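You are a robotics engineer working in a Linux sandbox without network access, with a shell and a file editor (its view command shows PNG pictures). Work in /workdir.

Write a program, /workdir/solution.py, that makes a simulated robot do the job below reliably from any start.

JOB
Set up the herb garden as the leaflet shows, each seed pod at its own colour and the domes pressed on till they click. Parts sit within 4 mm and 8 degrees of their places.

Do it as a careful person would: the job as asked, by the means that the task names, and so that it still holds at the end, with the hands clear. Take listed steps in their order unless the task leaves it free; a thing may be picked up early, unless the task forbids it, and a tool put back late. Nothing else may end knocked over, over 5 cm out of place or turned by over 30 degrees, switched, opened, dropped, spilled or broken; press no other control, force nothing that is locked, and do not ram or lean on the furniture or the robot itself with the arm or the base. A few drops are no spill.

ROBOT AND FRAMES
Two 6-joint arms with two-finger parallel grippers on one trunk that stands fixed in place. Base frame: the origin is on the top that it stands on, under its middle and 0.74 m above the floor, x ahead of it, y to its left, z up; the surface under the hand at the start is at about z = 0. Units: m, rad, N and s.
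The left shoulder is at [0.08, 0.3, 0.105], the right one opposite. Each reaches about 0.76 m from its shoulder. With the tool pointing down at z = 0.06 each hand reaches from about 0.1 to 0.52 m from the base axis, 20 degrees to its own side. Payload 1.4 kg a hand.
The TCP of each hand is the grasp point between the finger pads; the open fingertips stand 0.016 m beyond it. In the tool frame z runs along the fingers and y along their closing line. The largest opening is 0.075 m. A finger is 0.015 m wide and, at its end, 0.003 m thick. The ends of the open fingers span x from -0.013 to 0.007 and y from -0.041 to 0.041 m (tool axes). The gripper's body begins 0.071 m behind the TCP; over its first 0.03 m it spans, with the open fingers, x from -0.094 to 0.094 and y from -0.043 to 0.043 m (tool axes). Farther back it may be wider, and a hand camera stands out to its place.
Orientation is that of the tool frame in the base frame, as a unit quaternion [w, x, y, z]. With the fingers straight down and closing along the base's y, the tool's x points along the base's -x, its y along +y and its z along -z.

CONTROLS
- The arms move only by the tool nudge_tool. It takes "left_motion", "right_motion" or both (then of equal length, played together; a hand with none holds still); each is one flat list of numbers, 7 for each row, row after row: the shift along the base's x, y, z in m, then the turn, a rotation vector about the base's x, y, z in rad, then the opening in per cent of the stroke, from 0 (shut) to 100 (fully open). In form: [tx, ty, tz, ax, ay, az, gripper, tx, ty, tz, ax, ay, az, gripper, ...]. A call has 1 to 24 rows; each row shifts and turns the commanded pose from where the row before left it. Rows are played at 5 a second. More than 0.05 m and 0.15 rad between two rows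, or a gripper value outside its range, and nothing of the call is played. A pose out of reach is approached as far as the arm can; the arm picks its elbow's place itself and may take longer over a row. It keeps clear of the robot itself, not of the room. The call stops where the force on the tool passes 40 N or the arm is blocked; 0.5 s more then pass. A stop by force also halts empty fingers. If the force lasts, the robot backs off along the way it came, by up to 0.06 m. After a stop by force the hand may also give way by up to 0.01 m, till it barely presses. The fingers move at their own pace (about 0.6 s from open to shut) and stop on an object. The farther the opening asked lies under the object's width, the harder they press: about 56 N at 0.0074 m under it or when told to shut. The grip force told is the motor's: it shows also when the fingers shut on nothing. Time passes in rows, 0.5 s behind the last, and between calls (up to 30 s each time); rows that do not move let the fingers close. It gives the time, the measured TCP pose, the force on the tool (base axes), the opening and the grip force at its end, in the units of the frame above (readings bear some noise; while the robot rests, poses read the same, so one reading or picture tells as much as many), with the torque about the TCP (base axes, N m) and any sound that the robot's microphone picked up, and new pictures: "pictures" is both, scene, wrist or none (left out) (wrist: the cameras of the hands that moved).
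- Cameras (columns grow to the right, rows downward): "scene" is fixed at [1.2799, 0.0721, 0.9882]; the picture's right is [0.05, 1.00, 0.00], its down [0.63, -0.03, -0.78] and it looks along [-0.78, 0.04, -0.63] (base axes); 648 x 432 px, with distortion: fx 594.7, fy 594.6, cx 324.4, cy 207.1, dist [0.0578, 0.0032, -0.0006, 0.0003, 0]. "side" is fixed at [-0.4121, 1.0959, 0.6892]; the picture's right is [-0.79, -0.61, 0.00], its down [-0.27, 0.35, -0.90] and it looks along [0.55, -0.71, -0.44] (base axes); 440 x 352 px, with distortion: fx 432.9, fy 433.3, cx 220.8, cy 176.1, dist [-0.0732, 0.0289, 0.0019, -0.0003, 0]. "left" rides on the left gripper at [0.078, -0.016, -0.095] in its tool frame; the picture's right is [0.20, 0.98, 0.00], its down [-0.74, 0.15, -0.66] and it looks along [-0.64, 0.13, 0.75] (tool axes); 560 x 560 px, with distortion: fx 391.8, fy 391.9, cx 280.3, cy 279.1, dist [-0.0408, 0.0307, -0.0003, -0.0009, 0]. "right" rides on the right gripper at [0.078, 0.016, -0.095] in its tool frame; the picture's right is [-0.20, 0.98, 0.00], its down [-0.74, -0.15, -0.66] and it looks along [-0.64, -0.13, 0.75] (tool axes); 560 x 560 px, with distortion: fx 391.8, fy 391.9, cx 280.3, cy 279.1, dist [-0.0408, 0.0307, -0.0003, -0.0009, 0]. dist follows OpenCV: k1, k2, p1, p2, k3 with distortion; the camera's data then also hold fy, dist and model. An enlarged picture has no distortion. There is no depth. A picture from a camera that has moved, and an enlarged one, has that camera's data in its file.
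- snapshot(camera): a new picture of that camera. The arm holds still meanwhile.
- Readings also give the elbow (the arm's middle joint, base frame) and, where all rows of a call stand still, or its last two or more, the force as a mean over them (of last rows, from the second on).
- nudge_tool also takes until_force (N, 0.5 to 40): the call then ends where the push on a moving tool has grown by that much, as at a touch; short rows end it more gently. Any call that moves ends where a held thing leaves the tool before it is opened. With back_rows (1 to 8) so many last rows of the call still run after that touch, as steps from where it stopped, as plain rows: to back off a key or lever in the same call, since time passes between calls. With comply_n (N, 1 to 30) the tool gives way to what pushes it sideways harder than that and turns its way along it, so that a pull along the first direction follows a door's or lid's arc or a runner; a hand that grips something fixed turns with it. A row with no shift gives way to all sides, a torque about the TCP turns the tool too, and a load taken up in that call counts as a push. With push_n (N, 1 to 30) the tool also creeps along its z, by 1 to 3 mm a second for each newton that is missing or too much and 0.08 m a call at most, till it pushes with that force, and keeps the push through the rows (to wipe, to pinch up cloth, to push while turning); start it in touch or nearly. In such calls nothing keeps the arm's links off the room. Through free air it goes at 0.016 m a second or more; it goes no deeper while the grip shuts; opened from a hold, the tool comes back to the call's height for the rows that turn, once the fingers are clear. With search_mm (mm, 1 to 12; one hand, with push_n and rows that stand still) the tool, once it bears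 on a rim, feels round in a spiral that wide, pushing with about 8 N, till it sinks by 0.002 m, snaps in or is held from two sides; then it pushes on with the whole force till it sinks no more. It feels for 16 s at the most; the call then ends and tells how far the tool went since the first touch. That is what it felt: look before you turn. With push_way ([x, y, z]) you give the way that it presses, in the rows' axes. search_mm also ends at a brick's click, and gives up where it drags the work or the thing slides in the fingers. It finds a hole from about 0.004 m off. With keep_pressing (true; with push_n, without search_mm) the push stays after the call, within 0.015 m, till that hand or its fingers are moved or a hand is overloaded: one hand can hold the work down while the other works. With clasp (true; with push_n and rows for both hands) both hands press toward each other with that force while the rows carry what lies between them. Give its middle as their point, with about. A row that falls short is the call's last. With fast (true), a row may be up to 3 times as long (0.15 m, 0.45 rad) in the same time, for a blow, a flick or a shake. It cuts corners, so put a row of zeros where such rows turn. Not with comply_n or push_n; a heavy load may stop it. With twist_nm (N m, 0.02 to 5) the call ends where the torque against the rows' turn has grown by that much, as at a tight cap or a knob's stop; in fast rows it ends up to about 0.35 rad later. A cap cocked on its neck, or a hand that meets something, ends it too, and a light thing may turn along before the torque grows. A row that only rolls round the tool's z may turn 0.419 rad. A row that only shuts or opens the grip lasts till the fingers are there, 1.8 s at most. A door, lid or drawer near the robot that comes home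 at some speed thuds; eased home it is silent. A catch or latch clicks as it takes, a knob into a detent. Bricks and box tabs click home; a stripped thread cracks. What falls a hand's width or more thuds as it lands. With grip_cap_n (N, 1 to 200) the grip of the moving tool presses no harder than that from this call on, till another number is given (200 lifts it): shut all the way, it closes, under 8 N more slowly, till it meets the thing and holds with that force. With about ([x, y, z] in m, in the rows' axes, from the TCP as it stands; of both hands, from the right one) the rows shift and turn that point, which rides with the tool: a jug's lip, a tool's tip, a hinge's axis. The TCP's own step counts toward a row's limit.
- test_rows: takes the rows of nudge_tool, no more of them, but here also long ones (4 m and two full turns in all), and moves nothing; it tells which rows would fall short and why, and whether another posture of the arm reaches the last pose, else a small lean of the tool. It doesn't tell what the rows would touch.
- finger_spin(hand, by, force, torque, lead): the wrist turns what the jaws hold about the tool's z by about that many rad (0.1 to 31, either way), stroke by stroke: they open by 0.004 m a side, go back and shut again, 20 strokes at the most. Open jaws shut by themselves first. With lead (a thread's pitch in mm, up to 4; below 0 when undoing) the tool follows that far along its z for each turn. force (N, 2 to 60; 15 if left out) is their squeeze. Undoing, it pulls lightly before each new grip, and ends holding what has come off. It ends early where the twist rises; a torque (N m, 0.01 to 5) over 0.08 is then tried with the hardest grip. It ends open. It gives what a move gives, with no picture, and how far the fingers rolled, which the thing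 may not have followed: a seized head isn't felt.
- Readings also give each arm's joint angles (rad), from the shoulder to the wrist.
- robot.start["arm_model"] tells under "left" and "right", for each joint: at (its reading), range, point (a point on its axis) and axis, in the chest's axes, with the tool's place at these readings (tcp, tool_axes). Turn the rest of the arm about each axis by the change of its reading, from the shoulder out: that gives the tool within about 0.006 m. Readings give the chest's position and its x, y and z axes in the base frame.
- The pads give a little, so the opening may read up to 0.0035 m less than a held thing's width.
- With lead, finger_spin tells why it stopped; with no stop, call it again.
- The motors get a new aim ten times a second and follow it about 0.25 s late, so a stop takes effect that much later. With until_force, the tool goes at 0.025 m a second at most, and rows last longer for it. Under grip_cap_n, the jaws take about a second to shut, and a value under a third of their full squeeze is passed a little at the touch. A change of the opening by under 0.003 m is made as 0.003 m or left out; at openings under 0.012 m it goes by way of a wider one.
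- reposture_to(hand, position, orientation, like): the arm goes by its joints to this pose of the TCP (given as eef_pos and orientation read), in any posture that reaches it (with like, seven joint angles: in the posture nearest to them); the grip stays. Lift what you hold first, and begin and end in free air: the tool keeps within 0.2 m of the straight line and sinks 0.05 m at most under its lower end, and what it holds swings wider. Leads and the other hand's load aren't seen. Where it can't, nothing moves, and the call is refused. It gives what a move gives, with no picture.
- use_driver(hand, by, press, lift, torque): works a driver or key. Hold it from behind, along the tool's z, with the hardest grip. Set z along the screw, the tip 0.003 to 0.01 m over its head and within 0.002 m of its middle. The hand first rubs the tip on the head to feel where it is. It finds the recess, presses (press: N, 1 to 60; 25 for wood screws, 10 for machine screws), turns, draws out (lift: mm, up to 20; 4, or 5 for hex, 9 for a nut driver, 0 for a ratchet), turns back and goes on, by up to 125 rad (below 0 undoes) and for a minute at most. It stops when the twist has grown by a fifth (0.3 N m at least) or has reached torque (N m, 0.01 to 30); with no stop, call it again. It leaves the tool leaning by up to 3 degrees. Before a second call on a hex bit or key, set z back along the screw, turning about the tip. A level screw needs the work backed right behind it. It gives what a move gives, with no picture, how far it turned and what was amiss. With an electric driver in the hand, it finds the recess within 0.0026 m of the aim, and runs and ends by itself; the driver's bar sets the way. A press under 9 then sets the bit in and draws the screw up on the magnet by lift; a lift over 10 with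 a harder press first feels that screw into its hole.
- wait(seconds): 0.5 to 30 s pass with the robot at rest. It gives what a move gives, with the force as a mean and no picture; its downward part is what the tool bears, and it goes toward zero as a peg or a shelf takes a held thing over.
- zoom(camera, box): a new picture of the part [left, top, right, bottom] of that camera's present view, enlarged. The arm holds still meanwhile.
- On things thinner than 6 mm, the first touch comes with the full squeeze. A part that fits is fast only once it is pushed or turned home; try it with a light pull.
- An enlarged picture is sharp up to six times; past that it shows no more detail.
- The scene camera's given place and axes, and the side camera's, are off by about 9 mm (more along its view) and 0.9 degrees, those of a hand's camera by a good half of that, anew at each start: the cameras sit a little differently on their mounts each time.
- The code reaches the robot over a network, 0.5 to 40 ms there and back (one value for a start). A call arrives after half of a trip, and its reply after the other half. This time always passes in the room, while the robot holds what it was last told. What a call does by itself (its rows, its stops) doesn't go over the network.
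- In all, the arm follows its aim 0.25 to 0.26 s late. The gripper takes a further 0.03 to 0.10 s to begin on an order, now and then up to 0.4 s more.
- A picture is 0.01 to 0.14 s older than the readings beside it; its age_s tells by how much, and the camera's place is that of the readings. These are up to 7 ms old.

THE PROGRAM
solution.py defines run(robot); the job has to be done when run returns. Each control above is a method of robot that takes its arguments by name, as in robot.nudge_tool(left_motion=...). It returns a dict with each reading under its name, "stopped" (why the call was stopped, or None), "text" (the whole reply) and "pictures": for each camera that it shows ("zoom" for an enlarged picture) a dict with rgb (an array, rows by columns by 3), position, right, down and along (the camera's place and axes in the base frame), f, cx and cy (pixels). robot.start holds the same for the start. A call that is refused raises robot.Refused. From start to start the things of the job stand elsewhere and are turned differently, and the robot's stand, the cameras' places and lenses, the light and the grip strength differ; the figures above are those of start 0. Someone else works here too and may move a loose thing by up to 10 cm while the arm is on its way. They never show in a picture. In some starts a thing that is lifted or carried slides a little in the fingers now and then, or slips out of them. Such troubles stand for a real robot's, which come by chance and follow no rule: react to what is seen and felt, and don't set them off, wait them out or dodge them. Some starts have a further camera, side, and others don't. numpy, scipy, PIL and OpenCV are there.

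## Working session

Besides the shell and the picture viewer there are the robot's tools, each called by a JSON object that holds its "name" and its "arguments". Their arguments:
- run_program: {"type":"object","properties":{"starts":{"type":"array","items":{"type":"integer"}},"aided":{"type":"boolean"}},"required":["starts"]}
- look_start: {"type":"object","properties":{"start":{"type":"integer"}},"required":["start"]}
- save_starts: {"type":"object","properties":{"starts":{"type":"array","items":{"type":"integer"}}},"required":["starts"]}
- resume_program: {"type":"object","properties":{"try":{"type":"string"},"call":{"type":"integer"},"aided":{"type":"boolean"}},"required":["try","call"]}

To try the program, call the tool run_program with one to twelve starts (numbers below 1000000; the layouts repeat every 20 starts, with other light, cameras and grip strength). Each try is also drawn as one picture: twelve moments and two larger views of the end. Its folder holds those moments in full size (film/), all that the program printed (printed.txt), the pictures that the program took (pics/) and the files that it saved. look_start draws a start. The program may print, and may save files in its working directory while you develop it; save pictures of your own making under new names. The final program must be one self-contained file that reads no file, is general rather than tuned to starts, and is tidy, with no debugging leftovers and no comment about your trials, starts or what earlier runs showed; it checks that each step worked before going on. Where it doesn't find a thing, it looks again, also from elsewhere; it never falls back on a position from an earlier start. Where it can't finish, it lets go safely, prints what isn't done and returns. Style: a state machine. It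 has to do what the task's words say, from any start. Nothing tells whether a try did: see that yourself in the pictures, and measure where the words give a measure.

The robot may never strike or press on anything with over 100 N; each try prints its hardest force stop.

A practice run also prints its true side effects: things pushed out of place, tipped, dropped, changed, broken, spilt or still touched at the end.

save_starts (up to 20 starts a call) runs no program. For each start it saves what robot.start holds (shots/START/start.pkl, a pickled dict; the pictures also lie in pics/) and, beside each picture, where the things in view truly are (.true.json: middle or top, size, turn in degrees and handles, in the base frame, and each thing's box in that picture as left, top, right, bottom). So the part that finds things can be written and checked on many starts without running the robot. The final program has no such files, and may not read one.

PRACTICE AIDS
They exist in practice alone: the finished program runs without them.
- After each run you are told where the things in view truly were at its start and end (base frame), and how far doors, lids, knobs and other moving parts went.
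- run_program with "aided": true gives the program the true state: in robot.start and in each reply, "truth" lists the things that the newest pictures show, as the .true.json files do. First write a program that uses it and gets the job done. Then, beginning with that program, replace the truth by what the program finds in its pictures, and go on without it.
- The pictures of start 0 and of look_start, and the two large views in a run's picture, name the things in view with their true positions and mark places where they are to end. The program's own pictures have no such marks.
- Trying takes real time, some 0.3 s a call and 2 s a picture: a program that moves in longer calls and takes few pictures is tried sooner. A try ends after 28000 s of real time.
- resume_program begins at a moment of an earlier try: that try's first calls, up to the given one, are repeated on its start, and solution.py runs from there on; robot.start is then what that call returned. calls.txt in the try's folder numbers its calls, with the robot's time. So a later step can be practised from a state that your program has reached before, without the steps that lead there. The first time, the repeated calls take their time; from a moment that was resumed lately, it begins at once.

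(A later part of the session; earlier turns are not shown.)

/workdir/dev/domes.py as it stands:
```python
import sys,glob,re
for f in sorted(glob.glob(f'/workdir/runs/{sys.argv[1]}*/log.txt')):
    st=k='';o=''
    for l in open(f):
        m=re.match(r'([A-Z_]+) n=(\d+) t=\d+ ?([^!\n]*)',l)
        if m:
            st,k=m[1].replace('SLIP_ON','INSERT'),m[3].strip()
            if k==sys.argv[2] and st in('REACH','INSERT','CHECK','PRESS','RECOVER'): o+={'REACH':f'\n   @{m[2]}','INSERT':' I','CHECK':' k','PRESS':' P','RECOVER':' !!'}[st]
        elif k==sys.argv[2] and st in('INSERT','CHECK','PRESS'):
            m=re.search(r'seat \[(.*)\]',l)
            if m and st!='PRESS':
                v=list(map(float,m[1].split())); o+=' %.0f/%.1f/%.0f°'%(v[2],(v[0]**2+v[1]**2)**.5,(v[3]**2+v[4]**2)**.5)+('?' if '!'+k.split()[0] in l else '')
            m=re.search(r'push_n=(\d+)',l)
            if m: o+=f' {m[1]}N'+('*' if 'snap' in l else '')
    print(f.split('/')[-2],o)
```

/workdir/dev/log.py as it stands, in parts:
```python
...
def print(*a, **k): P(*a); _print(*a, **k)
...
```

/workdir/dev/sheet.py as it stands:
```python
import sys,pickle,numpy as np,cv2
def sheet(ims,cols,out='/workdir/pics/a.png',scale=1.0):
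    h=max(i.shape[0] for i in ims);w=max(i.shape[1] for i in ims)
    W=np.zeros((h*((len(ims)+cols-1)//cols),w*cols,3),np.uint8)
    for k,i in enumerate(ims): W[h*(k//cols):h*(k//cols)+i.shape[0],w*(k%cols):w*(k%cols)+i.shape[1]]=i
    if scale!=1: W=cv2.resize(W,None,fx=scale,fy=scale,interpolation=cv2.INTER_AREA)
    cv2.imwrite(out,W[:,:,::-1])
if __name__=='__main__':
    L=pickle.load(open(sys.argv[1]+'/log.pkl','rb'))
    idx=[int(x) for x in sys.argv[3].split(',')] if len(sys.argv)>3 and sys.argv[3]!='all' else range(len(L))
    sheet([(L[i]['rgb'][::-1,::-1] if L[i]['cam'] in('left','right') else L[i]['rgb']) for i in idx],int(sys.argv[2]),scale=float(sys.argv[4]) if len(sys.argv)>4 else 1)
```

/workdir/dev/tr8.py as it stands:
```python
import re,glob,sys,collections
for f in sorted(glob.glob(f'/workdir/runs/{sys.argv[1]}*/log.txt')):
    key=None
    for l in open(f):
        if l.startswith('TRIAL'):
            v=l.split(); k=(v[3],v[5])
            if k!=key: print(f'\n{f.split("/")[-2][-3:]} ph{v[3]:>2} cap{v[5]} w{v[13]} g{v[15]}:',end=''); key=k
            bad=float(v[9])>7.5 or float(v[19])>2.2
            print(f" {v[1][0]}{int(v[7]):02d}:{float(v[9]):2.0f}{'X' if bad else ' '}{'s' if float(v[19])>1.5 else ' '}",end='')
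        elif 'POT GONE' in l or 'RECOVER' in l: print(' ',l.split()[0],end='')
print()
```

```bash
cd /workdir; cat dev/x8.py; python dev/tr8.py 032 | head -120
```

```text
def extra(job):
    s = job.steps
    job.steps = [s[0], s[2], s[4], s[6], s[12], s[14]]
    state = State.SURVEY
    order = (15, 0) if int(abs(job.rig.arms[0].joints).sum() * 1e3) % 2 else (0, 15)
    for dome, phase in zip((s[12], s[14]), order):
        KINDS['dome'].squeeze = 3; KINDS['dome'].grips = (Grip((0, 0, 9), 48, tuple(range(phase, 360, 30))),)
        while not (state is State.SLIP_ON and job.step is dome):
            P(state.name, job.rig.robot.n); state = job.advance(state)
            if state is State.DONE: break
        if state is State.DONE: break
        arm, rig, part, goal = job.arm, job.rig, job.part, job.goal
        gone = False
        for cap in (2, 7):
            rig.open_to(arm, 0, cap)
            for rep, yaw, name in itertools.product(range(2), (0, 15), ('plain', 'hook')):
                job.goal = goal @ pose(rotation=rot(Z, yaw * DEG)); l0 = part.frame.link.value
                job.poise(17 * MM, 0.9 * MM)
                fit = job.look(True)
                if fit.lacks(job.base): P('POT GONE'); gone = True; break
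                e = log(inverse(job.target()) @ part.frame.pose()) * U6
                if name == 'hook': job.hook((-1) ** rep)
                rig.lower(arm, job.seating(4 * MM))
                h = job.sunk() * 1e3; d = log(inverse(l0) @ part.frame.link.value) * U6
                P('TRIAL', name, 'phase', phase, 'cap', cap, 'yaw', '%.0f' % (heading(inverse(job.base.frame.pose()) @ part.frame.pose()) / DEG % 30), 'h %.1f' % h, 'Fz %.0f' % arm.force[2], 'w %.1f' % (arm.width * 1e3), 'g %.0f' % rig.reply[arm.name + '_grip_force'], 'e %.1f' % np.hypot(*e[:2]), 'slide %.1f %.1f' % (np.linalg.norm(d[:3]), np.linalg.norm(d[3:])))
                rig.ease(arm)
                off = log(inverse(job.grasping(0)) @ arm.hand.pose())
                if h < 6 and (np.linalg.norm(off[:3]) > 4.5 * MM or np.linalg.norm(off[3:]) > 7 * DEG):
                    arm.held = None; part.frame.hang_on(job.base.frame); job.unsettle(part, 1, 1.5)
                    rig.open_to(arm, job.plan.grip.width * MM + PLAY); job.look(True)
                    job.servo(lambda: job.grasping(0), job.grasping(0)[:3, 2], PAD, 2 * MM)
                    KINDS['dome'].squeeze = cap; job.grasp()
                rig.withdraw(arm, job.seating(19 * MM)); job.unsettle(part, 1, 1.5)
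            if gone: break
        state = State.SLIP_ON
        state = job.advance(state)
    while state is not State.DONE:
        P(state.name, job.rig.robot.n); state = job.advance(state)
    return True

101 ph15 cap2 w46.0 g6: p30: 8Xs h30: 8Xs p15: 6Xs h15: 4   p00: 8Xs h00: 4   p15: 5   h15: 4  
101 ph15 cap7 w45.6 g9: p00:11Xs h00:11Xs p15: 3   h15: 4   p30: 9X  h30:10X  p15: 8X  h15: 4  
101 ph 0 cap2 w47.1 g6: p30: 7   h30: 4   p15: 9X  h15: 2Xs p00: 2Xs h30: 8Xs p15: 9Xs h15: 7Xs
101 ph 0 cap7 w47.5 g6: p30: 9X  h00: 5   p15: 9Xs h15: 9X  p00: 4   h30: 9X  p15: 8X  h15: 9X 
108 ph15 cap2 w46.0 g6: p00: 3   h00: 1   p15: 5   h15: 4   p30: 3   h00: 1   p15: 4   h15: 7  
108 ph15 cap7 w46.2 g5: p30: 9X  h00: 3   p15: 6   h15:11X  p00:13X  h30: 3   p15: 8X  h15:-0Xs
108 ph 0 cap2 w47.5 g6: p30: 3   h30: 8X  p15:12X  h15: 3   p30: 1   h30: 3   p15: 4   h15: 4  
108 ph 0 cap7 w47.5 g5: p00: 7   h30: 8X  p15: 9X  h15: 3   p30: 1   h00: 6   p15: 2   h15: 4  
112 ph 0 cap2 w47.4 g5: p30: 8Xs h00: 8Xs p15: 8Xs h15: 8X  p30: 9X  h30: 8X  p15: 4   h15: 8Xs
112 ph 0 cap7 w47.4 g5: p30: 4   h30: 7   p15: 4   h15: 8   p30: 9X  h30:12Xs p15: 8X  h15: 2  
112 ph15 cap2 w45.8 g6: p00: 3   h30: 2   p15: 7Xs h15: 5   p30: 4   h29: 6   p15: 3   h15: 6  
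112 ph15 cap7 w45.6 g8: p30: 9Xs h30: 8Xs  POT  RECOVER
114 ph 0 cap2 w47.5 g6: p00: 5Xs h00: 2   p15: 8X  h15: 8X  p00: 4   h29: 9Xs p15: 8X  h15: 8X 
114 ph 0 cap7 w48.5 g3: p30: 5 s h30: 2 s p15: 8Xs h15: 8X  p30: 3   h00: 4   p15: 8X  h15: 5  
114 ph15 cap2 w46.2 g4: p30: 3   h30: 3   p15: 5   h15: 2   p30: 5   h00: 4Xs p15: 6Xs h15: 2  
114 ph15 cap7 w46.2 g6: p00: 7   h00:10Xs p15: 8 s h15: 4   p00: 3   h00: 8   p15: 8X  h15: 6  
116 ph15 cap2 w45.8 g5: p30: 4   h30: 8X  p15: 2   h15: 8Xs p30: 3   h30: 4   p15: 4   h15: 5  
116 ph15 cap7 w46.1 g6: p00: 8Xs h00: 5Xs p15:14X  h15: 6   p00: 8Xs h00: 5   p15: 3   h15: 4  
116 ph 0 cap2 w47.4 g6: p00: 8X  h30: 4   p15: 8Xs h15: 3   p30: 5 s h30: 5   p15: 4 s h15: 3  
116 ph 0 cap7 w47.4 g5: p00: 3   h29: 3   p15: 9X  h15: 7Xs  POT
```

```bash
cd /workdir; python dev/domes.py 031 dome | head -150; ls runs | tail -20; ls dev
```

```text
031_start101 
   @397 I 2/0.6/0° 4N -0/0.9/1° k 1/0.2/1° P 10N 16N* k
   @450 I 5/0.6/1° 4N 0/0.2/1° k 1/1.7/1° P 10N 16N 21N* k
   @503 I 8/1.2/1° 11/3.0/2° 15/1.1/0° 8/1.2/1° 10/1.7/2° 16/0.8/0° 8/1.2/2° 10/1.6/1° 17/1.3/0° 6/1.4/1° 4N 6/1.4/1° k 3/2.2/1° P 10N 16N 21N* k
   @581 I 1/0.7/0° 4N 1/0.7/1° k 2/0.2/0° P 10N 16N* k
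031_start104 
   @456 I 6/1.0/5° 4N -1/3.1/5° k 0/0.8/2° P 10N 16N* k
   @503 I 3/0.4/0° 4N 0/1.4/1° k 1/0.6/1° P 10N 16N* k
   @544 I 1/0.6/1° 4N 0/1.9/1° k 1/0.4/1° P 10N 16N* k
   @593 I 10/2.9/1° 10/2.4/1° 18/1.4/0° 4/0.7/1° 4N 1/1.0/1° k 1/0.1/1° P 10N 16N* k
031_start108 
   @433 I 2/0.5/0° 4N 1/0.9/0° k 1/0.4/1° P 10N* k
   @482 I 9/0.8/1° 10/1.9/2° 17/0.8/0° 3/0.6/0° 4N 2/0.9/1° k 2/0.2/0° P 10N 16N* k
   @542 I 8/2.0/3° 10/2.5/2° 16/1.3/6° 17/0.6/0° 2/0.4/0° 4N 1/1.5/1° k 1/0.5/1° P 10N 16N* k
   @598 I 3/0.0/1° 4N 1/0.9/1° k 2/0.7/0° P 10N 16N* k
031_start112 
   @379 I 9/0.7/2° 12/0.5/1° 16/0.7/0° 8/0.1/1° 9/0.3/1° 17/1.1/1° 10/0.9/3° 10/2.5/1° 16/1.2/0° 8/0.6/1° 4N 8/0.6/2° k 7/1.4/3° P 10N 16N* k
   @451 I 2/0.7/0° 4N 0/1.2/1° k 1/0.5/1° P 10N 16N* k
   @493 I 6/0.8/1° 4N 0/1.9/2° k 1/0.4/2° P 10N 16N* k
   @538 I 10/0.8/2° 10/0.3/1° 17/0.4/0° 10/0.7/3° 10/0.7/0° 15/0.3/0° 8/0.6/2° 9/0.4/1° 16/1.2/0° 11/0.5/1° 4N 11/0.5/1° k 12/2.2/9° P !!
031_start114 
   @413 I 9/0.9/6° 10/2.3/2° 17/1.6/0° 16/0.4/0° 8/1.4/0° 15/0.8/1° 10/2.3/0° 9/4.1/1° 17/2.2/0° 16/0.9/0° 10/0.6/1° 4N 11/0.9/1° k 10/1.6/8° P 10N 16N 21N 26N k 5/1.5/15° P 10N 16N 21N 26N k 5/1.2/14° P 10N 16N 21N 26N k 5/1.2/14°
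   @538 I 4/0.9/1° 4N -0/0.5/1° k 0/1.0/1° P 10N* k
   @585 I 5/0.9/1° 4N 0/1.6/1° k 1/0.5/1° P 10N 16N* k
   @633 I 3/0.6/0° 4N 1/0.6/1° k 2/0.1/1° P 10N 16N* k
   @685 I 11/3.0/1° 12/2.9/1° 14/1.5/0° 17/0.9/0° 5/1.0/0° 4N 1/1.0/1° k 2/0.2/0° P 10N 16N 21N* k
031_start116 
   @376 I 9/0.4/1° 10/0.4/2° 17/1.0/0° 9/0.6/1° 12/1.9/1° 17/0.3/0° 9/0.4/2° 11/1.2/2° 17/0.8/0° 8/1.3/1° 4N 8/1.3/1° k 9/0.6/8° P 10N 16N 21N 26N k 6/1.2/10° P 10N 16N 21N 26N k 6/0.9/9° P 10N 16N 21N 26N* k
   @494 I 8/0.8/5° 4N -0/0.8/4° k 1/1.4/3° P 10N 16N 21N* k
   @539 I 10/2.6/0° 10/1.5/2° 17/1.9/1° 17/0.3/0° 8/0.9/1° 9/0.9/2° 15/0.7/0° 10/3.4/0° 15/4.1/1° 17/2.0/0° 17/0.6/0° 4/1.3/0° 4N -1/1.8/1° k 1/0.4/1° P 10N 16N* k
   @624 I 10/2.8/2° 11/2.9/1° 16/2.2/1° 18/0.4/0° 1/0.8/0° 4N 0/1.5/1° k 1/0.3/1° P 10N 16N 21N* k
029_start0
029_start15
029_start18
029_start3
030_start10
030_start15
030_start18
030_start3
030_start7
031_start101
031_start104
031_start108
031_start112
031_start114
031_start116
032_start101
032_start108
032_start112
032_start114
032_start116
Ws.pkl
col.py
cover.py
creep.py
ctl1.py
ctl2.py
d1.py
domes.py
e1.py
e2.py
e3.py
e4.py
e5.py
err.py
fing.pkl
fing.py
fit0.py
fit1.py
fit2.py
fit3.py
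hook.py
k0.py
k1.py
kin.py
lampfit.py
lib.py
log.py
mod0.py
mot0.py
mot1.py
ortho.py
p1.py
p2.py
par.json
pic.py
r1.py
sheet.py
show.py
sub.py
sum.py
sv.py
sv2.py
t.py
t2.py
tr8.py
views.pkl
vis0.py
wb.py
x1.py
x2.py
x3.py
x4.py
x5.py
x6.py
x7.py
x8.py
```

```bash
cd /workdir; ls runs | tr '\n' ' '; cat dev/log.py; cat dev/hook.py; cat dev/tr8.py; head -c 1500 runs/031_start112/mot.txt
```

```text
002_start13 003_start11 004_start11 005_start11 006_start1 006_start6 007_start2 007_start5 008_start5 009_start10 009_start4 010_start24 010_start30 010_start37 011_start1 012_start1 013_start1 014_start1 015_start1 016_start1 017_start1 018_start3 019_start3 020_start25 020_start46 021_start12 021_start14 021_start25 021_start46 021_start7 021_start8 022_start14 023_start14 024_start1 024_start10 024_start2 024_start4 024_start5 024_start6 025_start0 025_start15 025_start16 025_start9 026_start0 026_start15 026_start17 026_start18 026_start19 026_start9 027_start0 027_start15 027_start17 028_start0 028_start15 028_start17 028_start18 028_start19 028_start3 028_start7 028_start9 029_start0 029_start15 029_start18 029_start3 030_start10 030_start15 030_start18 030_start3 030_start7 031_start101 031_start104 031_start108 031_start112 031_start114 031_start116 032_start101 032_start108 032_start112 032_start114 032_start116 # ===== logging wrapper =====
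import json
_cfg = CFG
def _hm(T): return np.r_[T[:3, 3] * 1e3, rotvec(T[:3, :3]) / DEG]
def _rep(fit, wanted=()):
    return ' '.join(f"{'' if g is fit.seen else '!'}{t.kind.split()[0]}:{s.support()[0]*100:.0f}/{s.share*10:.0f}{'' if s.support()[1] > .3 else 'c%.0f' % (s.support()[1]*100)}" for g in (fit.seen, fit.missed) for t, s in g.items() if t in wanted or not wanted)
def _draw(fit):
    im = fit.view.rgb.copy()
    for group, c in ((fit.seen, (0, 255, 0)), (fit.missed, (255, 0, 0))):
        for s in group.values():
            for u, n in zip(s.pixels, s.normals):
                t = n[::-1] * [1, -1] * 1.2; cv2.line(im, tuple(((u - t) * 16).round().astype(int)), tuple(((u + t) * 16).round().astype(int)), c, 1, cv2.LINE_AA, 4)
    return im[::-1, ::-1] if im.shape[0] == im.shape[1] else im
_out = open('log.txt', 'w', buffering=1)
_print = print; _rec = open('replies.pkl', 'wb')
def P(*a): _print(' '.join(' '.join(map(str, a)).split()), file=_out)
def print(*a, **k): P(*a); _print(*a, **k)
class Spy2(Spy):
    def __getattr__(s, name):
        def call(**kw):
            try: r = getattr(s.r, name)(**kw)
            except s.Refused as e: P('REFUSED', name, e); raise
            s.n += 1
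            if r.get('truth'): s.__dict__['truth'] = r['truth']
            pickle.dump((s.n, name, {**r, 'pictures': {k: {**v, 'rgb': None} for k, v in (r.get('pictures') or {}).items()}}), _rec); _rec.flush()
            extra = [l for l in r['text'].split('\n') if l and not l.startswith(('left_', 'right_', 'time', 'chest')) and 'joints allow' not in l and 'stops so far' not in l]
            if name not in ('snapshot', 'zoom'):
                opts = {k: v for k, v in kw.items() if not k.endswith('motion')}
                a = 'left' if 'left_motion' in kw else 'right'
                if extra or r['stopped'] or opts: P('#%d' % s.n, ' '.join(f'{k[:6]}={v}' for k, v in opts.items() if k != 'push_way'), ('!! ' if extra else '') + ' '.join(extra)[:160], 'F', np.array(r[a + '_wrist_force']).round().astype(int), 'w %.1f g %.0f' % (r[a + '_width'] * 1e3, r[a + '_grip_force']), 'z %.1f' % (r[a + '_eef_pos'][2] * 1e3))
            elif r.get('heard'): P('#%d' % s.n, '!! heard', r['heard'])
            return r
        return call
_observe = World.observe
def _obs(self, view, *wanted):
    fit = _observe(self, view, *wanted); j = _job[0]; n = self.rig.robot.n; msg = ''
    try:
        if j.part and j.part in self.things and j.plan and j.step and j.step.base and wanted:
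            hand = inverse(j.arm.hand.pose()) @ j.part.frame.pose() @ j.plan.tool
            seat = inverse(j.target()) @ j.part.frame.pose()
            msg = 'hand ' + str(_hm(hand)) + (' seat ' + str(_hm(seat)) if np.hypot(*seat[:2, 3]) < .03 else '')
    except Exception as e: msg = repr(e)
    P('@%d' % n, _rep(fit, wanted), msg)
    if _cfg.get('draw'): cv2.imwrite(f'o{n:04d}.jpg', _draw(fit)[:, :, ::-1], [cv2.IMWRITE_JPEG_QUALITY, 85])
    return fit
World.observe = _obs
_adopt = World.adopt
def _ad(self, thing, parent, local, first, views, resting=None):
    r = _adopt(self, thing, parent, local, first, views, resting)
    if r and _job[0].steps[0].part:
        P('adopt', thing.kind, 'scan' if resting else 'hint', _hm(thing.frame.pose()).round())
        if _cfg.get('draw'):
            st = self.belief.state(); cv2.imwrite(f'a{self.rig.robot.n:04d}_{thing.kind[:4]}.jpg', _draw(self.fit(first, [thing]))[:, :, ::-1]); self.belief.restore(st)
    return r
World.adopt = _ad
_settle = Rig.settle
def _set(self, arm, tool, onward, point, tolerance):
    F = Rig.follow; ms = []
    def f(s, *a, **k):
        r = F(s, *a, **k); ms.append(np.linalg.norm(np.cross(apply(arm.hand.pose(), point) - apply(tool, point), onward)) * 1e3); return r
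    Rig.follow = f
    try: _settle(self, arm, tool, onward, point, tolerance)
    finally: Rig.follow = F; P('settle', np.array(ms))
Rig.settle = _set
_send = Rig.send; _mot = open('mot.txt', 'w', buffering=1)
def _sd(self, arm, commands, **o):
    q0, c0 = arm.joints, arm.command
    try: return _send(self, arm, commands, **o)
    finally: _print(json.dumps(dict(n=self.robot.n, arm=arm.name, by=' '.join(sys._getframe(k).f_code.co_name for k in (3, 4)), o=list(o), q0=q0.round(5).tolist(), c0=c0.round(5).tolist(), c=np.round(commands, 5).tolist(), q=arm.joints.round(5).tolist(), way=arm.way.tolist(), F=arm.force.tolist(), held=arm.held and arm.held.kind, stop=bool(self.reply['stopped']))), file=_mot)
Rig.send = _sd
_job = [None]
def run(robot):
    if _cfg.get('load'):
        job, state, n = pickle.load(open(_cfg['load'], 'rb')); job.rig.robot = Spy2(robot, n); state = State[state]
        for a, b in zip(job.steps, leaflet()): a.seat = b.seat
        for t in job.world.everything: t.shape = KINDS[t.kind].shape
        for a in job.rig.arms: q = a.joints; a.read(robot.start); a.command = a.command + a.joints - q
    else:
        job, state = Job(Spy2(robot)), State.SURVEY
    if _cfg.get('only'): job.steps = [s for s in job.steps if s.kind in _cfg['only']]
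    _job[0] = job; t0 = time.time()
    if 'extra' in globals() and extra(job): return
    while state is not State.DONE:
        n = job.rig.robot.n
        P(f"{state.name} n={n} t={job.rig.reply['time']:.0f} {job.step.kind if state is not State.CHOOSE else ''}", f'!! {type(job.trouble).__name__} {[a.kind for a in job.trouble.args if isinstance(a, Thing)]}' if state is State.RECOVER else '')
        if state.name in _cfg.get('save', ('CHOOSE',)):
            tr, job.trouble = job.trouble, job.trouble and type(job.trouble)(*job.trouble.args)
            pickle.dump((job, state.name, n), open(f'j{n:04d}_{state.name}.pkl', 'wb'))
        if _cfg.get('stop') and state is State.CHOOSE and sum(s.part is not None for s in job.steps) >= _cfg['stop']: state = State.FINISH
        if _cfg.get('limit') and job.step.setbacks >= _cfg['limit'] and not job.arm.held: state = State.FINISH
        before = state; state = job.advance(state)
        if before is State.SURVEY: P(' | '.join(f"{t.kind} {np.r_[t.frame.pose()[:3, 3] * 1e3, heading(t.frame.pose()) / DEG].round().astype(int)}" for t in job.world.things))
        if state is State.REACH:
            a, b = job.part.frame.pose() @ job.plan.tool, job.plan.goal @ job.plan.tool
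            P(f"plan {job.arm.name} {'' if job.base else 'STAGE'} cost {job.plan.cost:.1f} tilt {np.arccos(-a[2,2])/DEG:.0f} az {np.arctan2(-a[1,0],-a[0,0])/DEG:.0f}>{np.arctan2(-b[1,0],-b[0,0])/DEG:.0f} {job.plan.grip.point} from {(job.part.frame.pose()[:3,3]*1e3).round()}")
    P('labels', job.world.label_votes.round().astype(int).tolist())
    P('real', round(time.time() - t0))


# ===== development hooks =====
import pickle, sys, types, time, os
np.set_printoptions(precision=1, suppress=True, linewidth=190)
U6 = np.array([1e3] * 3 + [57.3] * 3)
_m = sys.modules['sol'] = types.ModuleType('sol')
for _k, _v in list(globals().items()):
    if isinstance(_v, type) and _v.__module__ == Rig.__module__ and _k != 'Rig':
        setattr(_m, _k, _v); _v.__module__ = 'sol'
_m.Rig = Rig; Rig.__module__ = 'sol'
View.__getstate__ = lambda s: {**s.__dict__, 'maps': {}, 'tones': None, 'rgb': s.rgb if s.camera else s.rgb.shape}
def _setstate(s, d):
    s.__dict__.update(d); s.rgb = np.zeros(s.rgb, np.uint8) if isinstance(s.rgb, tuple) else s.rgb; View.__init__(s, dict(rgb=s.rgb, f=s.focal[0], fy=s.focal[1], cx=s.centre[0], cy=s.centre[1], dist=s.distortion), s.camera, getattr(s, 'balance', np.ones(3)), s.robot_solids)
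View.__setstate__ = _setstate
Rig.__getstate__ = lambda s: {**s.__dict__, 'robot': None, 'reply': {k: v for k, v in s.reply.items() if k != 'pictures'}}
class Spy:
    def __init__(s, robot, n=0): s.r, s.n, s.start, s.Refused = robot, n, robot.start, robot.Refused
    def __getattr__(s, name):
        def call(**kw):
            r = getattr(s.r, name)(**kw); s.n += 1
            if name not in ('snapshot', 'zoom'):
                extra = [l for l in r['text'].split('\n') if not l.startswith(('left_', 'right_', 'time', 'chest')) and 'joints allow' not in l]
                if extra or r['stopped']: print('   !!', s.n, r['stopped'], extra, {k: v for k, v in r.items() if not k.startswith(('left_', 'right_', 'time', 'chest', 'text', 'pictures', 'stopped', 'truth')) and 'joints allow' not in k})
            return r
        return call
import re,glob,sys,collections
for f in sorted(glob.glob(f'/workdir/runs/{sys.argv[1]}*/log.txt')):
    key=None
    for l in open(f):
        if l.startswith('TRIAL'):
            v=l.split(); k=(v[3],v[5])
            if k!=key: print(f'\n{f.split("/")[-2][-3:]} ph{v[3]:>2} cap{v[5]} w{v[13]} g{v[15]}:',end=''); key=k
            bad=float(v[9])>7.5 or float(v[19])>2.2
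            print(f" {v[1][0]}{int(v[7]):02d}:{float(v[9]):2.0f}{'X' if bad else ' '}{'s' if float(v[19])>1.5 else ' '}",end='')
        elif 'POT GONE' in l or 'RECOVER' in l: print(' ',l.split()[0],end='')
print()
{"n": 1, "arm": "left", "by": "play follow", "o": [], "q0": [0.00901, 0.44255, 1.33686, 1.38422, 1.56399, 0.01], "c0": [0.00901, 0.44255, 1.33686, 1.38422, 1.56399, 0.01], "c": [[0.00901, 0.44255, 1.33686, 1.38422, 1.56399, 0.01], [0.00899, 0.42215, 1.28724, 1.43155, 1.56397, 0.00998], [0.00888, 0.38397, 1.25631, 1.46925, 1.56382, 0.00987], [0.00864, 0.30776, 1.25601, 1.48292, 1.5635, 0.00965], [0.00833, 0.22585, 1.28479, 1.48283, 1.55576, 0.00939], [0.00802, 0.1511, 1.30675, 1.4562, 1.55535, 0.00914], [0.00781, 0.10835, 1.31629, 1.45015, 1.55509, 0.00899], [0.00774, 0.0941, 1.31946, 1.44814, 1.555, 0.00894], [0.00774, 0.0941, 1.31946, 1.44814, 1.555, 0.00894]], "q": [0.00909, 0.1046, 1.31717, 1.4485, 1.55894, 0.01002], "way": [0.0, -1.0, 1.0, -1.0, -1.0, 0.0], "F": [0.0, 0.0, -1.0], "held": null, "stop": false}
{"n": 2, "arm": "left", "by": "play follow", "o": [], "q0": [0.00909, 0.1046, 1.31717, 1.4485, 1.55894, 0.01002], "c0": [0.00828, 0.08993, 1.32461, 1.44284, 1.55364, 0.00937], "c": [[-0.00962, 0.08155, 1.33048, 1.4407, 1.55187, 0.0098], [-0.05005, 0.05951, 1.34422, 1.43823, 1.5673, 0.00181], [-0.10396, 0.03013, 1.36255, 1.43494, 1.56833, 0.00094], [-0.17135, -0.0066, 1.38546, 1.43082, 1.56962, -0.00015], [-0.26569, -0.05802, 1.41753, 1.42506, 1.57143, -0.00167], [-0.34655, -0.10209, 1.44501, 1.42012, 1.57297, -0.00298], [-0.4409, -0.15351, 1.47708, 1.41436, 1.57478, -0.0045], [-0.50828, -0.19024, 1.49999, 1.41024, 1.57607, -0.00559], [-0.56219, -0.21962, 1.51832, 1.40
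```

```bash
cd /workdir; cat > dev/wid.py <<'E'
import pickle,glob,json,collections,numpy as np
D=collections.defaultdict(list)
for d in sorted(glob.glob('runs/02[4-9]*')+glob.glob('runs/03*')):
    try:
        held={}
        for l in open(d+'/mot.txt'):
            j=json.loads(l); held[j['n']]=(j['arm'],j['held'])
        f=open(d+'/replies.pkl','rb')
    except Exception as e: continue
    prev=None
    while True:
        try: n,name,r=pickle.load(f)
        except Exception: break
        if n in held:
            a,h=held[n]
            if h and h!=prev: D[h.split()[-1]].append((round(r[a+'_grip_force'],1),round(r[a+'_width']*1e3,1)))
            prev=h
for k,v in D.items(): print(k,sorted(v))
E
python dev/wid.py
```

```text
pump [(19.7, 11.0), (22.5, 11.2), (22.8, 11.0), (23.8, 10.9), (25.5, 10.9), (25.6, 11.0)]
deck [(2.2, 0.0), (32.7, 9.7), (34.7, 9.8), (35.6, 9.7), (36.2, 9.7), (36.3, 9.7), (36.3, 9.7), (36.7, 9.9), (36.7, 9.9), (38.4, 9.7), (40.4, 9.7), (42.1, 9.7)]
gauge [(11.5, 23.9), (12.0, 24.3), (12.3, 24.3), (12.9, 23.9), (12.9, 24.1), (13.8, 24.2)]
pot [(4.2, 40.6), (4.2, 40.7), (4.5, 40.6), (4.6, 40.7), (4.7, 40.5), (4.7, 40.7), (4.8, 40.7), (4.9, 40.7), (4.9, 40.9), (4.9, 41.0), (5.0, 40.9), (5.6, 41.0), (5.7, 40.7), (7.1, 38.7), (7.5, 40.3), (7.6, 40.1), (7.7, 40.2), (8.3, 40.0), (8.4, 40.2), (8.7, 40.0), (8.8, 39.9), (8.9, 40.0), (9.1, 39.8), (9.1, 39.9), (9.3, 39.6), (9.4, 39.7), (9.5, 40.1), (9.8, 39.9), (9.8, 40.1), (9.9, 39.8), (9.9, 39.8), (9.9, 40.3), (10.7, 40.3), (11.0, 39.9)]
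pod [(0.4, 3.8), (3.8, 23.3), (4.8, 23.2), (6.2, 23.0), (6.2, 23.2), (6.2, 23.3), (6.3, 23.1), (6.6, 23.1), (6.7, 23.3), (6.8, 23.5), (6.9, 22.8), (7.0, 23.0), (7.0, 23.3), (7.2, 22.9), (7.3, 23.1), (7.5, 22.7), (7.7, 22.6), (8.5, 22.8), (8.8, 23.1), (9.0, 22.7), (9.0, 22.8), (9.3, 22.6), (9.4, 22.9), (10.0, 22.6), (10.3, 22.9), (10.8, 22.6)]
dome [(2.6, 46.7), (2.7, 46.4), (4.0, 46.2), (4.5, 46.4), (4.7, 47.7), (5.2, 47.5), (5.3, 47.5), (5.4, 47.5), (5.5, 47.5), (5.7, 47.4), (5.7, 47.5), (5.7, 47.5), (5.8, 47.3), (5.8, 47.5), (6.0, 47.4), (6.4, 47.5), (6.5, 45.8), (6.5, 46.2), (6.5, 47.1), (6.5, 47.4), (6.8, 47.4), (7.0, 46.0), (7.1, 47.1), (7.1, 47.5), (7.2, 45.7), (7.3, 45.6), (7.5, 45.7), (7.6, 45.6), (7.6, 45.6), (7.6, 45.8), (7.7, 45.6), (7.7, 46.0), (7.8, 45.8), (7.8, 45.8), (7.8, 47.3), (8.6, 47.1), (8.9, 45.8), (9.0, 46.9), (9.1, 45.4), (9.5, 45.6), (9.6, 45.8), (9.6, 46.9), (9.8, 45.4), (10.0, 45.3), (10.0, 45.6), (10.1, 45.3), (10.3, 45.6), (10.8, 45.6), (10.8, 45.6), (11.1, 45.2)]
post [(20.7, 23.5), (20.8, 23.5), (21.4, 23.5), (21.6, 23.5), (22.3, 23.6), (22.5, 23.5), (22.7, 23.6), (22.8, 23.5), (23.5, 23.5), (24.7, 23.5)]
lamp [(32.3, 27.7), (32.9, 27.5), (33.1, 27.7), (34.1, 27.5), (34.3, 27.5), (34.9, 27.5), (35.0, 27.7), (35.1, 27.7), (35.8, 27.7), (36.8, 27.5), (37.4, 27.7), (37.4, 27.7), (39.1, 27.6), (39.5, 27.6), (39.7, 27.6)]
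```

```bash
cd /workdir; awk '/^SLIP_ON n=538/,/^FIND/' runs/031_start112/log.txt | cut -c1-220 | head -90; grep -B60 '^SLIP_ON n=538' runs/031_start112/log.txt | grep plan
```

```text
(no output)
```

```bash
cd /workdir; cat dev/show.py; ls runs/031_start112/pics | sed -n '200,330p' | tr '\n' ' '; cat src/d_vision.py | sed -n 1,260p
```

```text
import sys,cv2,glob
sys.path.insert(0,'/workdir/dev')
from sheet import sheet
run=sys.argv[1]; ims=[]
for n in sys.argv[2].split(','):
    im=cv2.imread(f'/workdir/runs/{run}/o{int(n):04d}.jpg')[:,:,::-1].copy(); cv2.putText(im,n,(5,20),0,.6,(255,255,0),2); ims.append(im)
sheet(ims,int(sys.argv[3]) if len(sys.argv)>3 else 3,scale=float(sys.argv[4]) if len(sys.argv)>4 else 1)
316_left.png 318_left.json 318_left.png 323_left.json 323_left.png 325_left.json 325_left.png 327_left.json 327_left.png 332_left.json 332_left.png 334_left.json 334_left.png 336_left.json 336_left.png 339_left.json 339_left.png 341_left.json 341_left.png 345_left.json 345_left.png 347_left.json 347_left.png 350_left.json 350_left.png 352_left.json 352_left.png 356_left.json 356_left.png 359_right.json 359_right.png 361_right.json 361_right.png 363_right.json 363_right.png 366_right.json 366_right.png 368_right.json 368_right.png 373_right.json 373_right.png 375_right.json 375_right.png 380_right.json 380_right.png 382_right.json 382_right.png 384_right.json 384_right.png 386_right.json 386_right.png 390_right.json 390_right.png 396_left.json 396_left.png 398_left.json 398_left.png 401_left.json 401_left.png 403_left.json 403_left.png 407_left.json 407_left.png 409_left.json 409_left.png 411_left.json 411_left.png 414_left.json 414_left.png 416_left.json 416_left.png 421_left.json 421_left.png 424_left.json 424_left.png 426_left.json 426_left.png 429_left.json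 429_left.png 431_left.json 431_left.png 435_left.json 435_left.png 437_left.json 437_left.png 439_left.json 439_left.png 444_left.json 444_left.png 447_left.json 447_left.png 450_left.json 450_left.png 454_left.json 454_left.png 456_left.json 456_left.png 460_left.json 460_left.png 464_left.json 464_left.png 467_left.json 467_left.png 470_left.json 470_left.png 474_left.json 474_left.png 476_left.json 476_left.png 481_left.json 481_left.png 487_left.json 487_left.png 489_left.json 489_left.png 499_left.json 499_left.png 501_left.json 501_left.png 503_left.json 503_left.png 506_left.json 506_left.png 508_left.json 508_left.png 512_left.json 512_left.png 514_left.json 514_left.png 518_left.json 518_left.png # ----------------------------------------------------------------------------------------------
# Pictures, and fitting shapes to them.

# Red against blue, green against both, the tolerance of these, and the range of log brightness.
COLOURS = {
    "green": (-0.05, 0.69, 0.28, 4.0, 6.0), "purple": (-0.23, -0.58, 0.2, 4.0, 6.0),
    "yellow": (1.25, 0.54, 0.26, 4.2, 6.0), "pink": (0.32, -0.45, 0.18, 4.3, 6.0),
    "blue": (-0.85, 0.08, 0.35, 4.0, 6.0), "white": (0.04, 0.02, 0.2, 4.7, 6.0),
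    "slate": (-0.1, 0.01, 0.22, 4.2, 5.35), "black": (-0.02, 0.0, 0.25, 3.0, 4.9),
}
COLOUR_NAMES = [*COLOURS, "label", "not white"]
GRIPPER_GREY = np.array([1.03, 1.01, 0.95])
DIRECTIONS = 8
BLURS = np.array([1.0, 2.0, 4.0, 7.0])
HALF_CONTRAST = 0.035
RANDOM = np.random.default_rng(0)


def tones_of(rgb):
    """Log brightness, red against blue, and green against both."""
    red, green, blue = cv2.split(cv2.GaussianBlur(np.log(rgb.astype(np.float32) + 25), (0, 0), 0.8))
    return np.dstack([(red + green + blue) / 3, 1.3 * (red - blue), 1.5 * green - 0.75 * (red + blue)])


class View:
    """A picture, the frame of its camera, the gains that undo its colour cast, and the robot's solids at that moment."""

    def __init__(self, picture, camera, balance, robot_solids):
        self.rgb, self.camera, self.balance, self.robot_solids = picture["rgb"], camera, balance, robot_solids
        self.focal = np.array([picture["f"], picture.get("fy", picture["f"])])
        self.centre = np.array([picture["cx"], picture["cy"]])
        self.distortion = np.array(picture.get("dist", np.zeros(5)), float)
        self.size = np.array(self.rgb.shape[1::-1])
        self.tones, self.maps = tones_of(self.rgb), {}

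    def project(self, points):
        """Pixels of points that are given in the camera's axes."""
        depth = np.maximum(points[..., 2], MM)
        x, y = np.clip(points[..., 0] / depth, -1.3, 1.3), np.clip(points[..., 1] / depth, -1.3, 1.3)
        k1, k2, p1, p2, k3 = self.distortion
        r = x * x + y * y
        radial = 1 + r * (k1 + r * (k2 + r * k3))
        return np.stack([x * radial + 2 * p1 * x * y + p2 * (r + 2 * x * x),
                         y * radial + p1 * (r + 2 * y * y) + 2 * p2 * x * y], -1) * self.focal + self.centre

    def inside(self, pixels, border=4):
        return ((pixels > border) & (pixels < self.size - 1 - border)).all(-1)

    def covered(self):
        """Which of every fourth pixel the robot takes up."""
        grid = np.stack(np.meshgrid(*(np.arange(2, n, 4) for n in self.size)), -1)
        camera, slopes = self.camera.pose(), (grid.reshape(-1, 2) - self.centre) / self.focal
        rays = np.column_stack([slopes, np.ones(len(slopes))]) @ camera[:3, :3].T
        ends = camera[:3, 3] + rays * (camera[2, 3] - 0.03) / np.maximum(-rays[:, 2:], 0.05)
        return self.robot_solids.hide(camera[:3, 3], ends, 2 * MM).reshape(grid.shape[:2])

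    def shows(self, pixels):
        """Whether these pixels lie in the picture and are not taken up by the robot."""
        column, row = (np.clip(pixels[..., k], 0, self.size[k] - 3).astype(np.int32) // 4 for k in (0, 1))
        return self.inside(pixels) & ~self.covered[row, column]

    def edge_maps(self):
        dx, dy = (cv2.Sobel(self.tones, cv2.CV_32F, *order) / 8 for order in ((1, 0), (0, 1)))
        xx, xy, yy = (dx * dx).sum(2), (dx * dy).sum(2), (dy * dy).sum(2)
        angles = np.arange(DIRECTIONS, dtype=np.float32) * np.pi / DIRECTIONS
        along = [np.sqrt(np.abs(c * c * xx + 2 * c * s * xy + s * s * yy)) for c, s in zip(np.cos(angles), np.sin(angles))]
        strengths = [np.maximum(along[k] - 1.3 * along[k - DIRECTIONS // 2], 0) for k in range(DIRECTIONS)]
        return [strength / (strength + HALF_CONTRAST) for strength in strengths]

    def colour_maps(self):
        """How well each pixel matches each colour; a strong colour may show deeper or paler than it is listed."""
        (light, a, b), maps = cv2.split(tones_of(np.minimum(self.rgb * self.balance, 255 * self.balance.min()))), []
        for a0, b0, tolerance, low, high in COLOURS.values():
            depth = math.hypot(a0, b0)
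            scale = np.maximum(np.hypot(a, b) / depth, 0.75) if depth > 0.4 else 1
            maps.append(np.exp(-((a / scale - a0) ** 2 + (b / scale - b0) ** 2) / (2 * tolerance ** 2))
                        * np.clip(np.minimum(light - low, high - light) / 0.3 + 0.5, 0, 1))
        return maps + [np.max(maps[:len(POD_COLOURS)], axis=0), 1 - maps[COLOUR_NAMES.index("white")]]

    def evidence(self, layers, pixels, blur):
        """From 0 to 1: an edge of some direction, or a colour, near these pixels."""
        blur = BLURS[np.abs(np.log(BLURS / max(blur, 0.1))).argmin()]
        if not self.maps:
            self.maps[0] = [(layer * 255).astype(np.uint8) for layer in self.edge_maps() + self.colour_maps()]
        if blur not in self.maps:
            disc = cv2.getStructuringElement(cv2.MORPH_ELLIPSE, (2 * int(blur / 2) + 1,) * 2)
            self.maps[blur] = np.array([cv2.GaussianBlur(cv2.dilate(layer, disc), (0, 0), 0.7 * blur)
                                        for layer in self.maps[0]])
        column, row = (np.clip(pixels[..., k] + 0.5, 0, self.size[k] - 1).astype(np.int32) for k in (0, 1))
        return self.maps[blur][layers, row, column] * np.float32(1 / 255)

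    def nearest_edges(self, pixels, normals, reach):
        """For each point the offset along its normal to the most likely edge, and how clear that is."""
        span = int(np.ceil(reach)) + 1
        steps = np.arange(-span - 1, span + 2)
        lines = pixels[:, None] + steps[:, None] * normals[:, None]
        tangents = normals[:, None, ::-1] * [1, -1]
        profile = sum(cv2.remap(self.tones, (lines + k * tangents).astype(np.float32), None, cv2.INTER_LINEAR,
                                borderMode=cv2.BORDER_REPLICATE) for k in (-2, 0, 2)) / 3
        slope = np.linalg.norm(profile[:, 2:] - profile[:, :-2], axis=2) / 2
        before, here, after = slope[:, :-2], slope[:, 1:-1], slope[:, 2:]
        clarity = (here >= after) * (here > before) * (here > 0.01) * here / (here + HALF_CONTRAST)
        offsets = steps[2:-2] + np.clip((before - after) / np.minimum(2 * (before - 2 * here + after), -1e-9), -0.5, 0.5)
        best = np.arange(len(pixels)), (clarity * np.exp(-0.5 * (offsets / (0.6 * reach)) ** 2)).argmax(1)
        return offsets[best], clarity[best]


def direction_layers(tangents):
    return np.round(np.arctan2(-tangents[..., 0], tangents[..., 1]) * DIRECTIONS / np.pi).astype(int) % DIRECTIONS


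def colour_layers(shape):
    return DIRECTIONS + np.array([COLOUR_NAMES.index(colour) for colour in shape.colours], int)


class Sight:
    """One thing as one view should show it. slack is how far its picture lies off the filter's pose."""

    def __init__(self, view, thing):
        self.view, self.thing, self.slack = view, thing, np.zeros(6)
        self.shown = self.spots_shown = None

    def relative(self):
        return inverse(self.view.camera.pose()) @ self.thing.frame.pose() @ exp(self.slack)

    def choose_points(self, solids):
        """Notes which points of the shape are in plain view."""
        view, shape, relative = self.view, self.thing.shape, self.relative()
        camera, eye = view.camera.pose(), inverse(relative)[:3, 3]
        points, _, weights = shape.outline(eye)
        seen = apply(relative, np.vstack([points, shape.spots[:, :3]]))
        shown = np.r_[weights > 0, shape.facing(eye)] & (seen[:, 2] > 0.03) & view.inside(view.project(seen))
        if self.thing.frame.pose()[2, 3] < 20 * MM and not KINDS[self.thing.kind].flat:
            shown[:len(points)] &= points[:, 2] > TRAY_DEPTH
        total = max(weights.sum(), 1e-9)
        if shown.any():
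            world = apply(camera @ relative @ exp(-self.slack) @ inverse(relative), seen[shown])
            hidden = solids.hide(camera[:3, 3], world, -0.7 * MM)
            if self.thing.kind != "gripper":
                hidden |= view.robot_solids.hide(camera[:3, 3], apply(camera, seen[shown]), 0.5 * MM)
            shown[shown] = ~hidden
        self.shown, self.spots_shown = np.flatnonzero(shown[:len(points)]), np.flatnonzero(shown[len(points):])
        self.amount = weights[self.shown].sum()
        self.share = self.amount / total

    def project(self):
        """Pixels of the shown edge points and spots, and how they move with a twist of the thing."""
        view, shape, relative = self.view, self.thing.shape, self.relative()
        points, tangents, self.weights = (a[self.shown] for a in shape.outline(inverse(relative)[:3, 3]))
        count, points = len(points), np.vstack([points, shape.spots[self.spots_shown, :3]])
        seen = apply(relative, points)
        self.pixels = view.project(seen)
        slopes = np.stack([view.project(seen + 1e-5 * axis) - self.pixels for axis in relative[:3, :3].T], -1) / 1e-5
        self.motion = np.concatenate([slopes, np.cross(points[:, None], slopes)], -1)
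        tangents = unit(np.einsum("nij,nj->ni", slopes[:count], tangents))
        self.normals = tangents[:, ::-1] * [1, -1]
        self.layers = np.r_[direction_layers(tangents), colour_layers(shape)[self.spots_shown]]
        self.tolerance = np.hypot(0.6, 0.3 * MM * view.focal[0] / np.median(seen[:, 2]))

    def match(self, reach):
        count = len(self.shown)
        self.offsets, self.clarity = self.view.nearest_edges(self.pixels[:count], self.normals, reach * self.tolerance)
        self.rows = np.einsum("ni,nij->nj", self.normals, self.motion[:count])

    def normal_equations(self, step):
        misfit = (self.offsets - self.rows @ step) / self.tolerance
        weights = self.weights * self.clarity / (1 + misfit ** 2) / (1.5 * self.tolerance) ** 2
        return (self.rows.T * weights) @ self.rows, (self.rows.T * weights) @ self.offsets

    def support(self):
        """From 0 to 1: how well the edges, and how well the colours, are borne out."""
        count = len(self.shown)
        evidence = self.view.evidence(self.layers, self.pixels, 1.0)
        hits = np.exp(-0.5 * (self.offsets / self.tolerance) ** 2) * (self.clarity > 0) * np.minimum(evidence[:count] / 0.3, 1)
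        return hits @ self.weights / max(self.weights.sum(), 1e-9), evidence[count:].mean() if len(evidence) > count + 2 else 1.0

    def pixels_of(self, points):
        return self.view.project(apply(self.relative(), points))

    def borne_out(self):
        edges, colours = self.support()
        return edges > 0.62 or (edges > 0.3 and colours > 0.15)


def search(sights, roots):
    """Finds where the sights lie within their doubt; roots turn standard normal numbers into their twists.

    Returns the best such numbers and the directions among them that were searched."""
    view = sights[0].view
    motion = np.concatenate([sight.motion @ root for sight, root in zip(sights, roots)])
    pixels, layers = (np.concatenate([getattr(sight, name) for sight in sights]) for name in ("pixels", "layers"))
    weights = np.concatenate([np.r_[sight.weights, np.ones(len(sight.spots_shown))] for sight in sights])
    picked = RANDOM.permutation(len(pixels))[:500]
    motion, pixels, layers, weights = motion[picked], pixels[picked], layers[picked], weights[picked] / weights[picked].sum()
    edges, colours = weights * (layers < DIRECTIONS), (layers >= DIRECTIONS) / ((layers >= DIRECTIONS).sum() + 2)
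    _, sizes, ways = np.linalg.svd((motion * np.sqrt(weights)[:, None, None]).reshape(-1, motion.shape[2]), full_matrices=False)
    tolerance = np.mean([sight.tolerance for sight in sights])
    count = min(6, int((sizes > 0.6 * tolerance).sum()))
    if not count:
        return np.zeros(motion.shape[2]), ways[:0]
    sizes, ways = sizes[:count], ways[:count]
    motion = (motion @ ways.T).reshape(-1, count).astype(np.float32)
    blur = np.clip(sizes[0] / 4, tolerance, BLURS[-1])
    samples = RANDOM.normal(0, 1.4, (2500 if sizes[0] > 8 * tolerance else 700, count))
    for _ in range(3 + int(np.log(blur / tolerance) / np.log(1.4))):
        moved = pixels.astype(np.float32) + (samples.astype(np.float32) @ motion.T).reshape(len(samples), -1, 2)
        evidence = view.evidence(layers, moved, blur)
        scores = (evidence @ edges) * (1 + evidence @ colours) - 0.003 * (samples ** 2).sum(1)
        best = samples[np.argsort(-scores)[:30]]
        children = np.repeat(best, 15, 0)
        samples = np.vstack([best, children + RANDOM.normal(size=children.shape) * np.minimum(0.7 * blur / sizes, 0.7)])
        blur = max(blur / 1.4, 0.7 * tolerance)
    return best[0] @ ways, ways


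class Fit:
    """Fits things to a view and corrects the filter by those that the picture bears out."""

    SLACK = spread(0.12, 0.12)

    def __init__(self, belief, view, things, others=()):
        self.belief, self.view = belief, view
        self.bystanders = [thing for thing in (*things, *others) if not thing.shape.clear and thing.kind != "gripper"]
        self.prior, self.step = belief.values(), np.zeros(len(belief.cov))
        self.sights = [Sight(view, thing) for thing in things]
        self.seen, self.missed = {}, {}
        self.choose_points()
        if self.sights:
            self.locate()
            self.choose_points()
        for reach in (4, 3):
            self.refine(reach)
        self.drop_unsupported()
        for reach in (3, 2.5):
            self.refine(reach)
        self.seen = {sight.thing: sight for sight in self.sights}
        if self.sights:
            belief.shrink(self.gained)
        else:
            belief.assume(self.prior, 0 * self.step)

    def support(self, thing):
        return self.seen[thing].support()[0] if thing in self.seen else 0.0

    def tint(self, thing):
        return self.seen[thing].support()[1] if thing in self.seen else 0.0

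    def share(self, thing):
        """How much of the thing's outline should be in plain view."""
        sight = self.seen.get(thing) or self.missed.get(thing)
        return sight.share if sight else 0.0

    def lacks(self, thing):
        """Whether the picture should show a thing plainly and does not."""
        return thing in self.missed and self.share(thing) > 0.35 and self.missed[thing].support()[0] < 0.3

    def choose_points(self):
        solids = Solids([(thing.frame.pose(), thing.shape) for thing in self.bystanders])
        for sight in self.sights:
```

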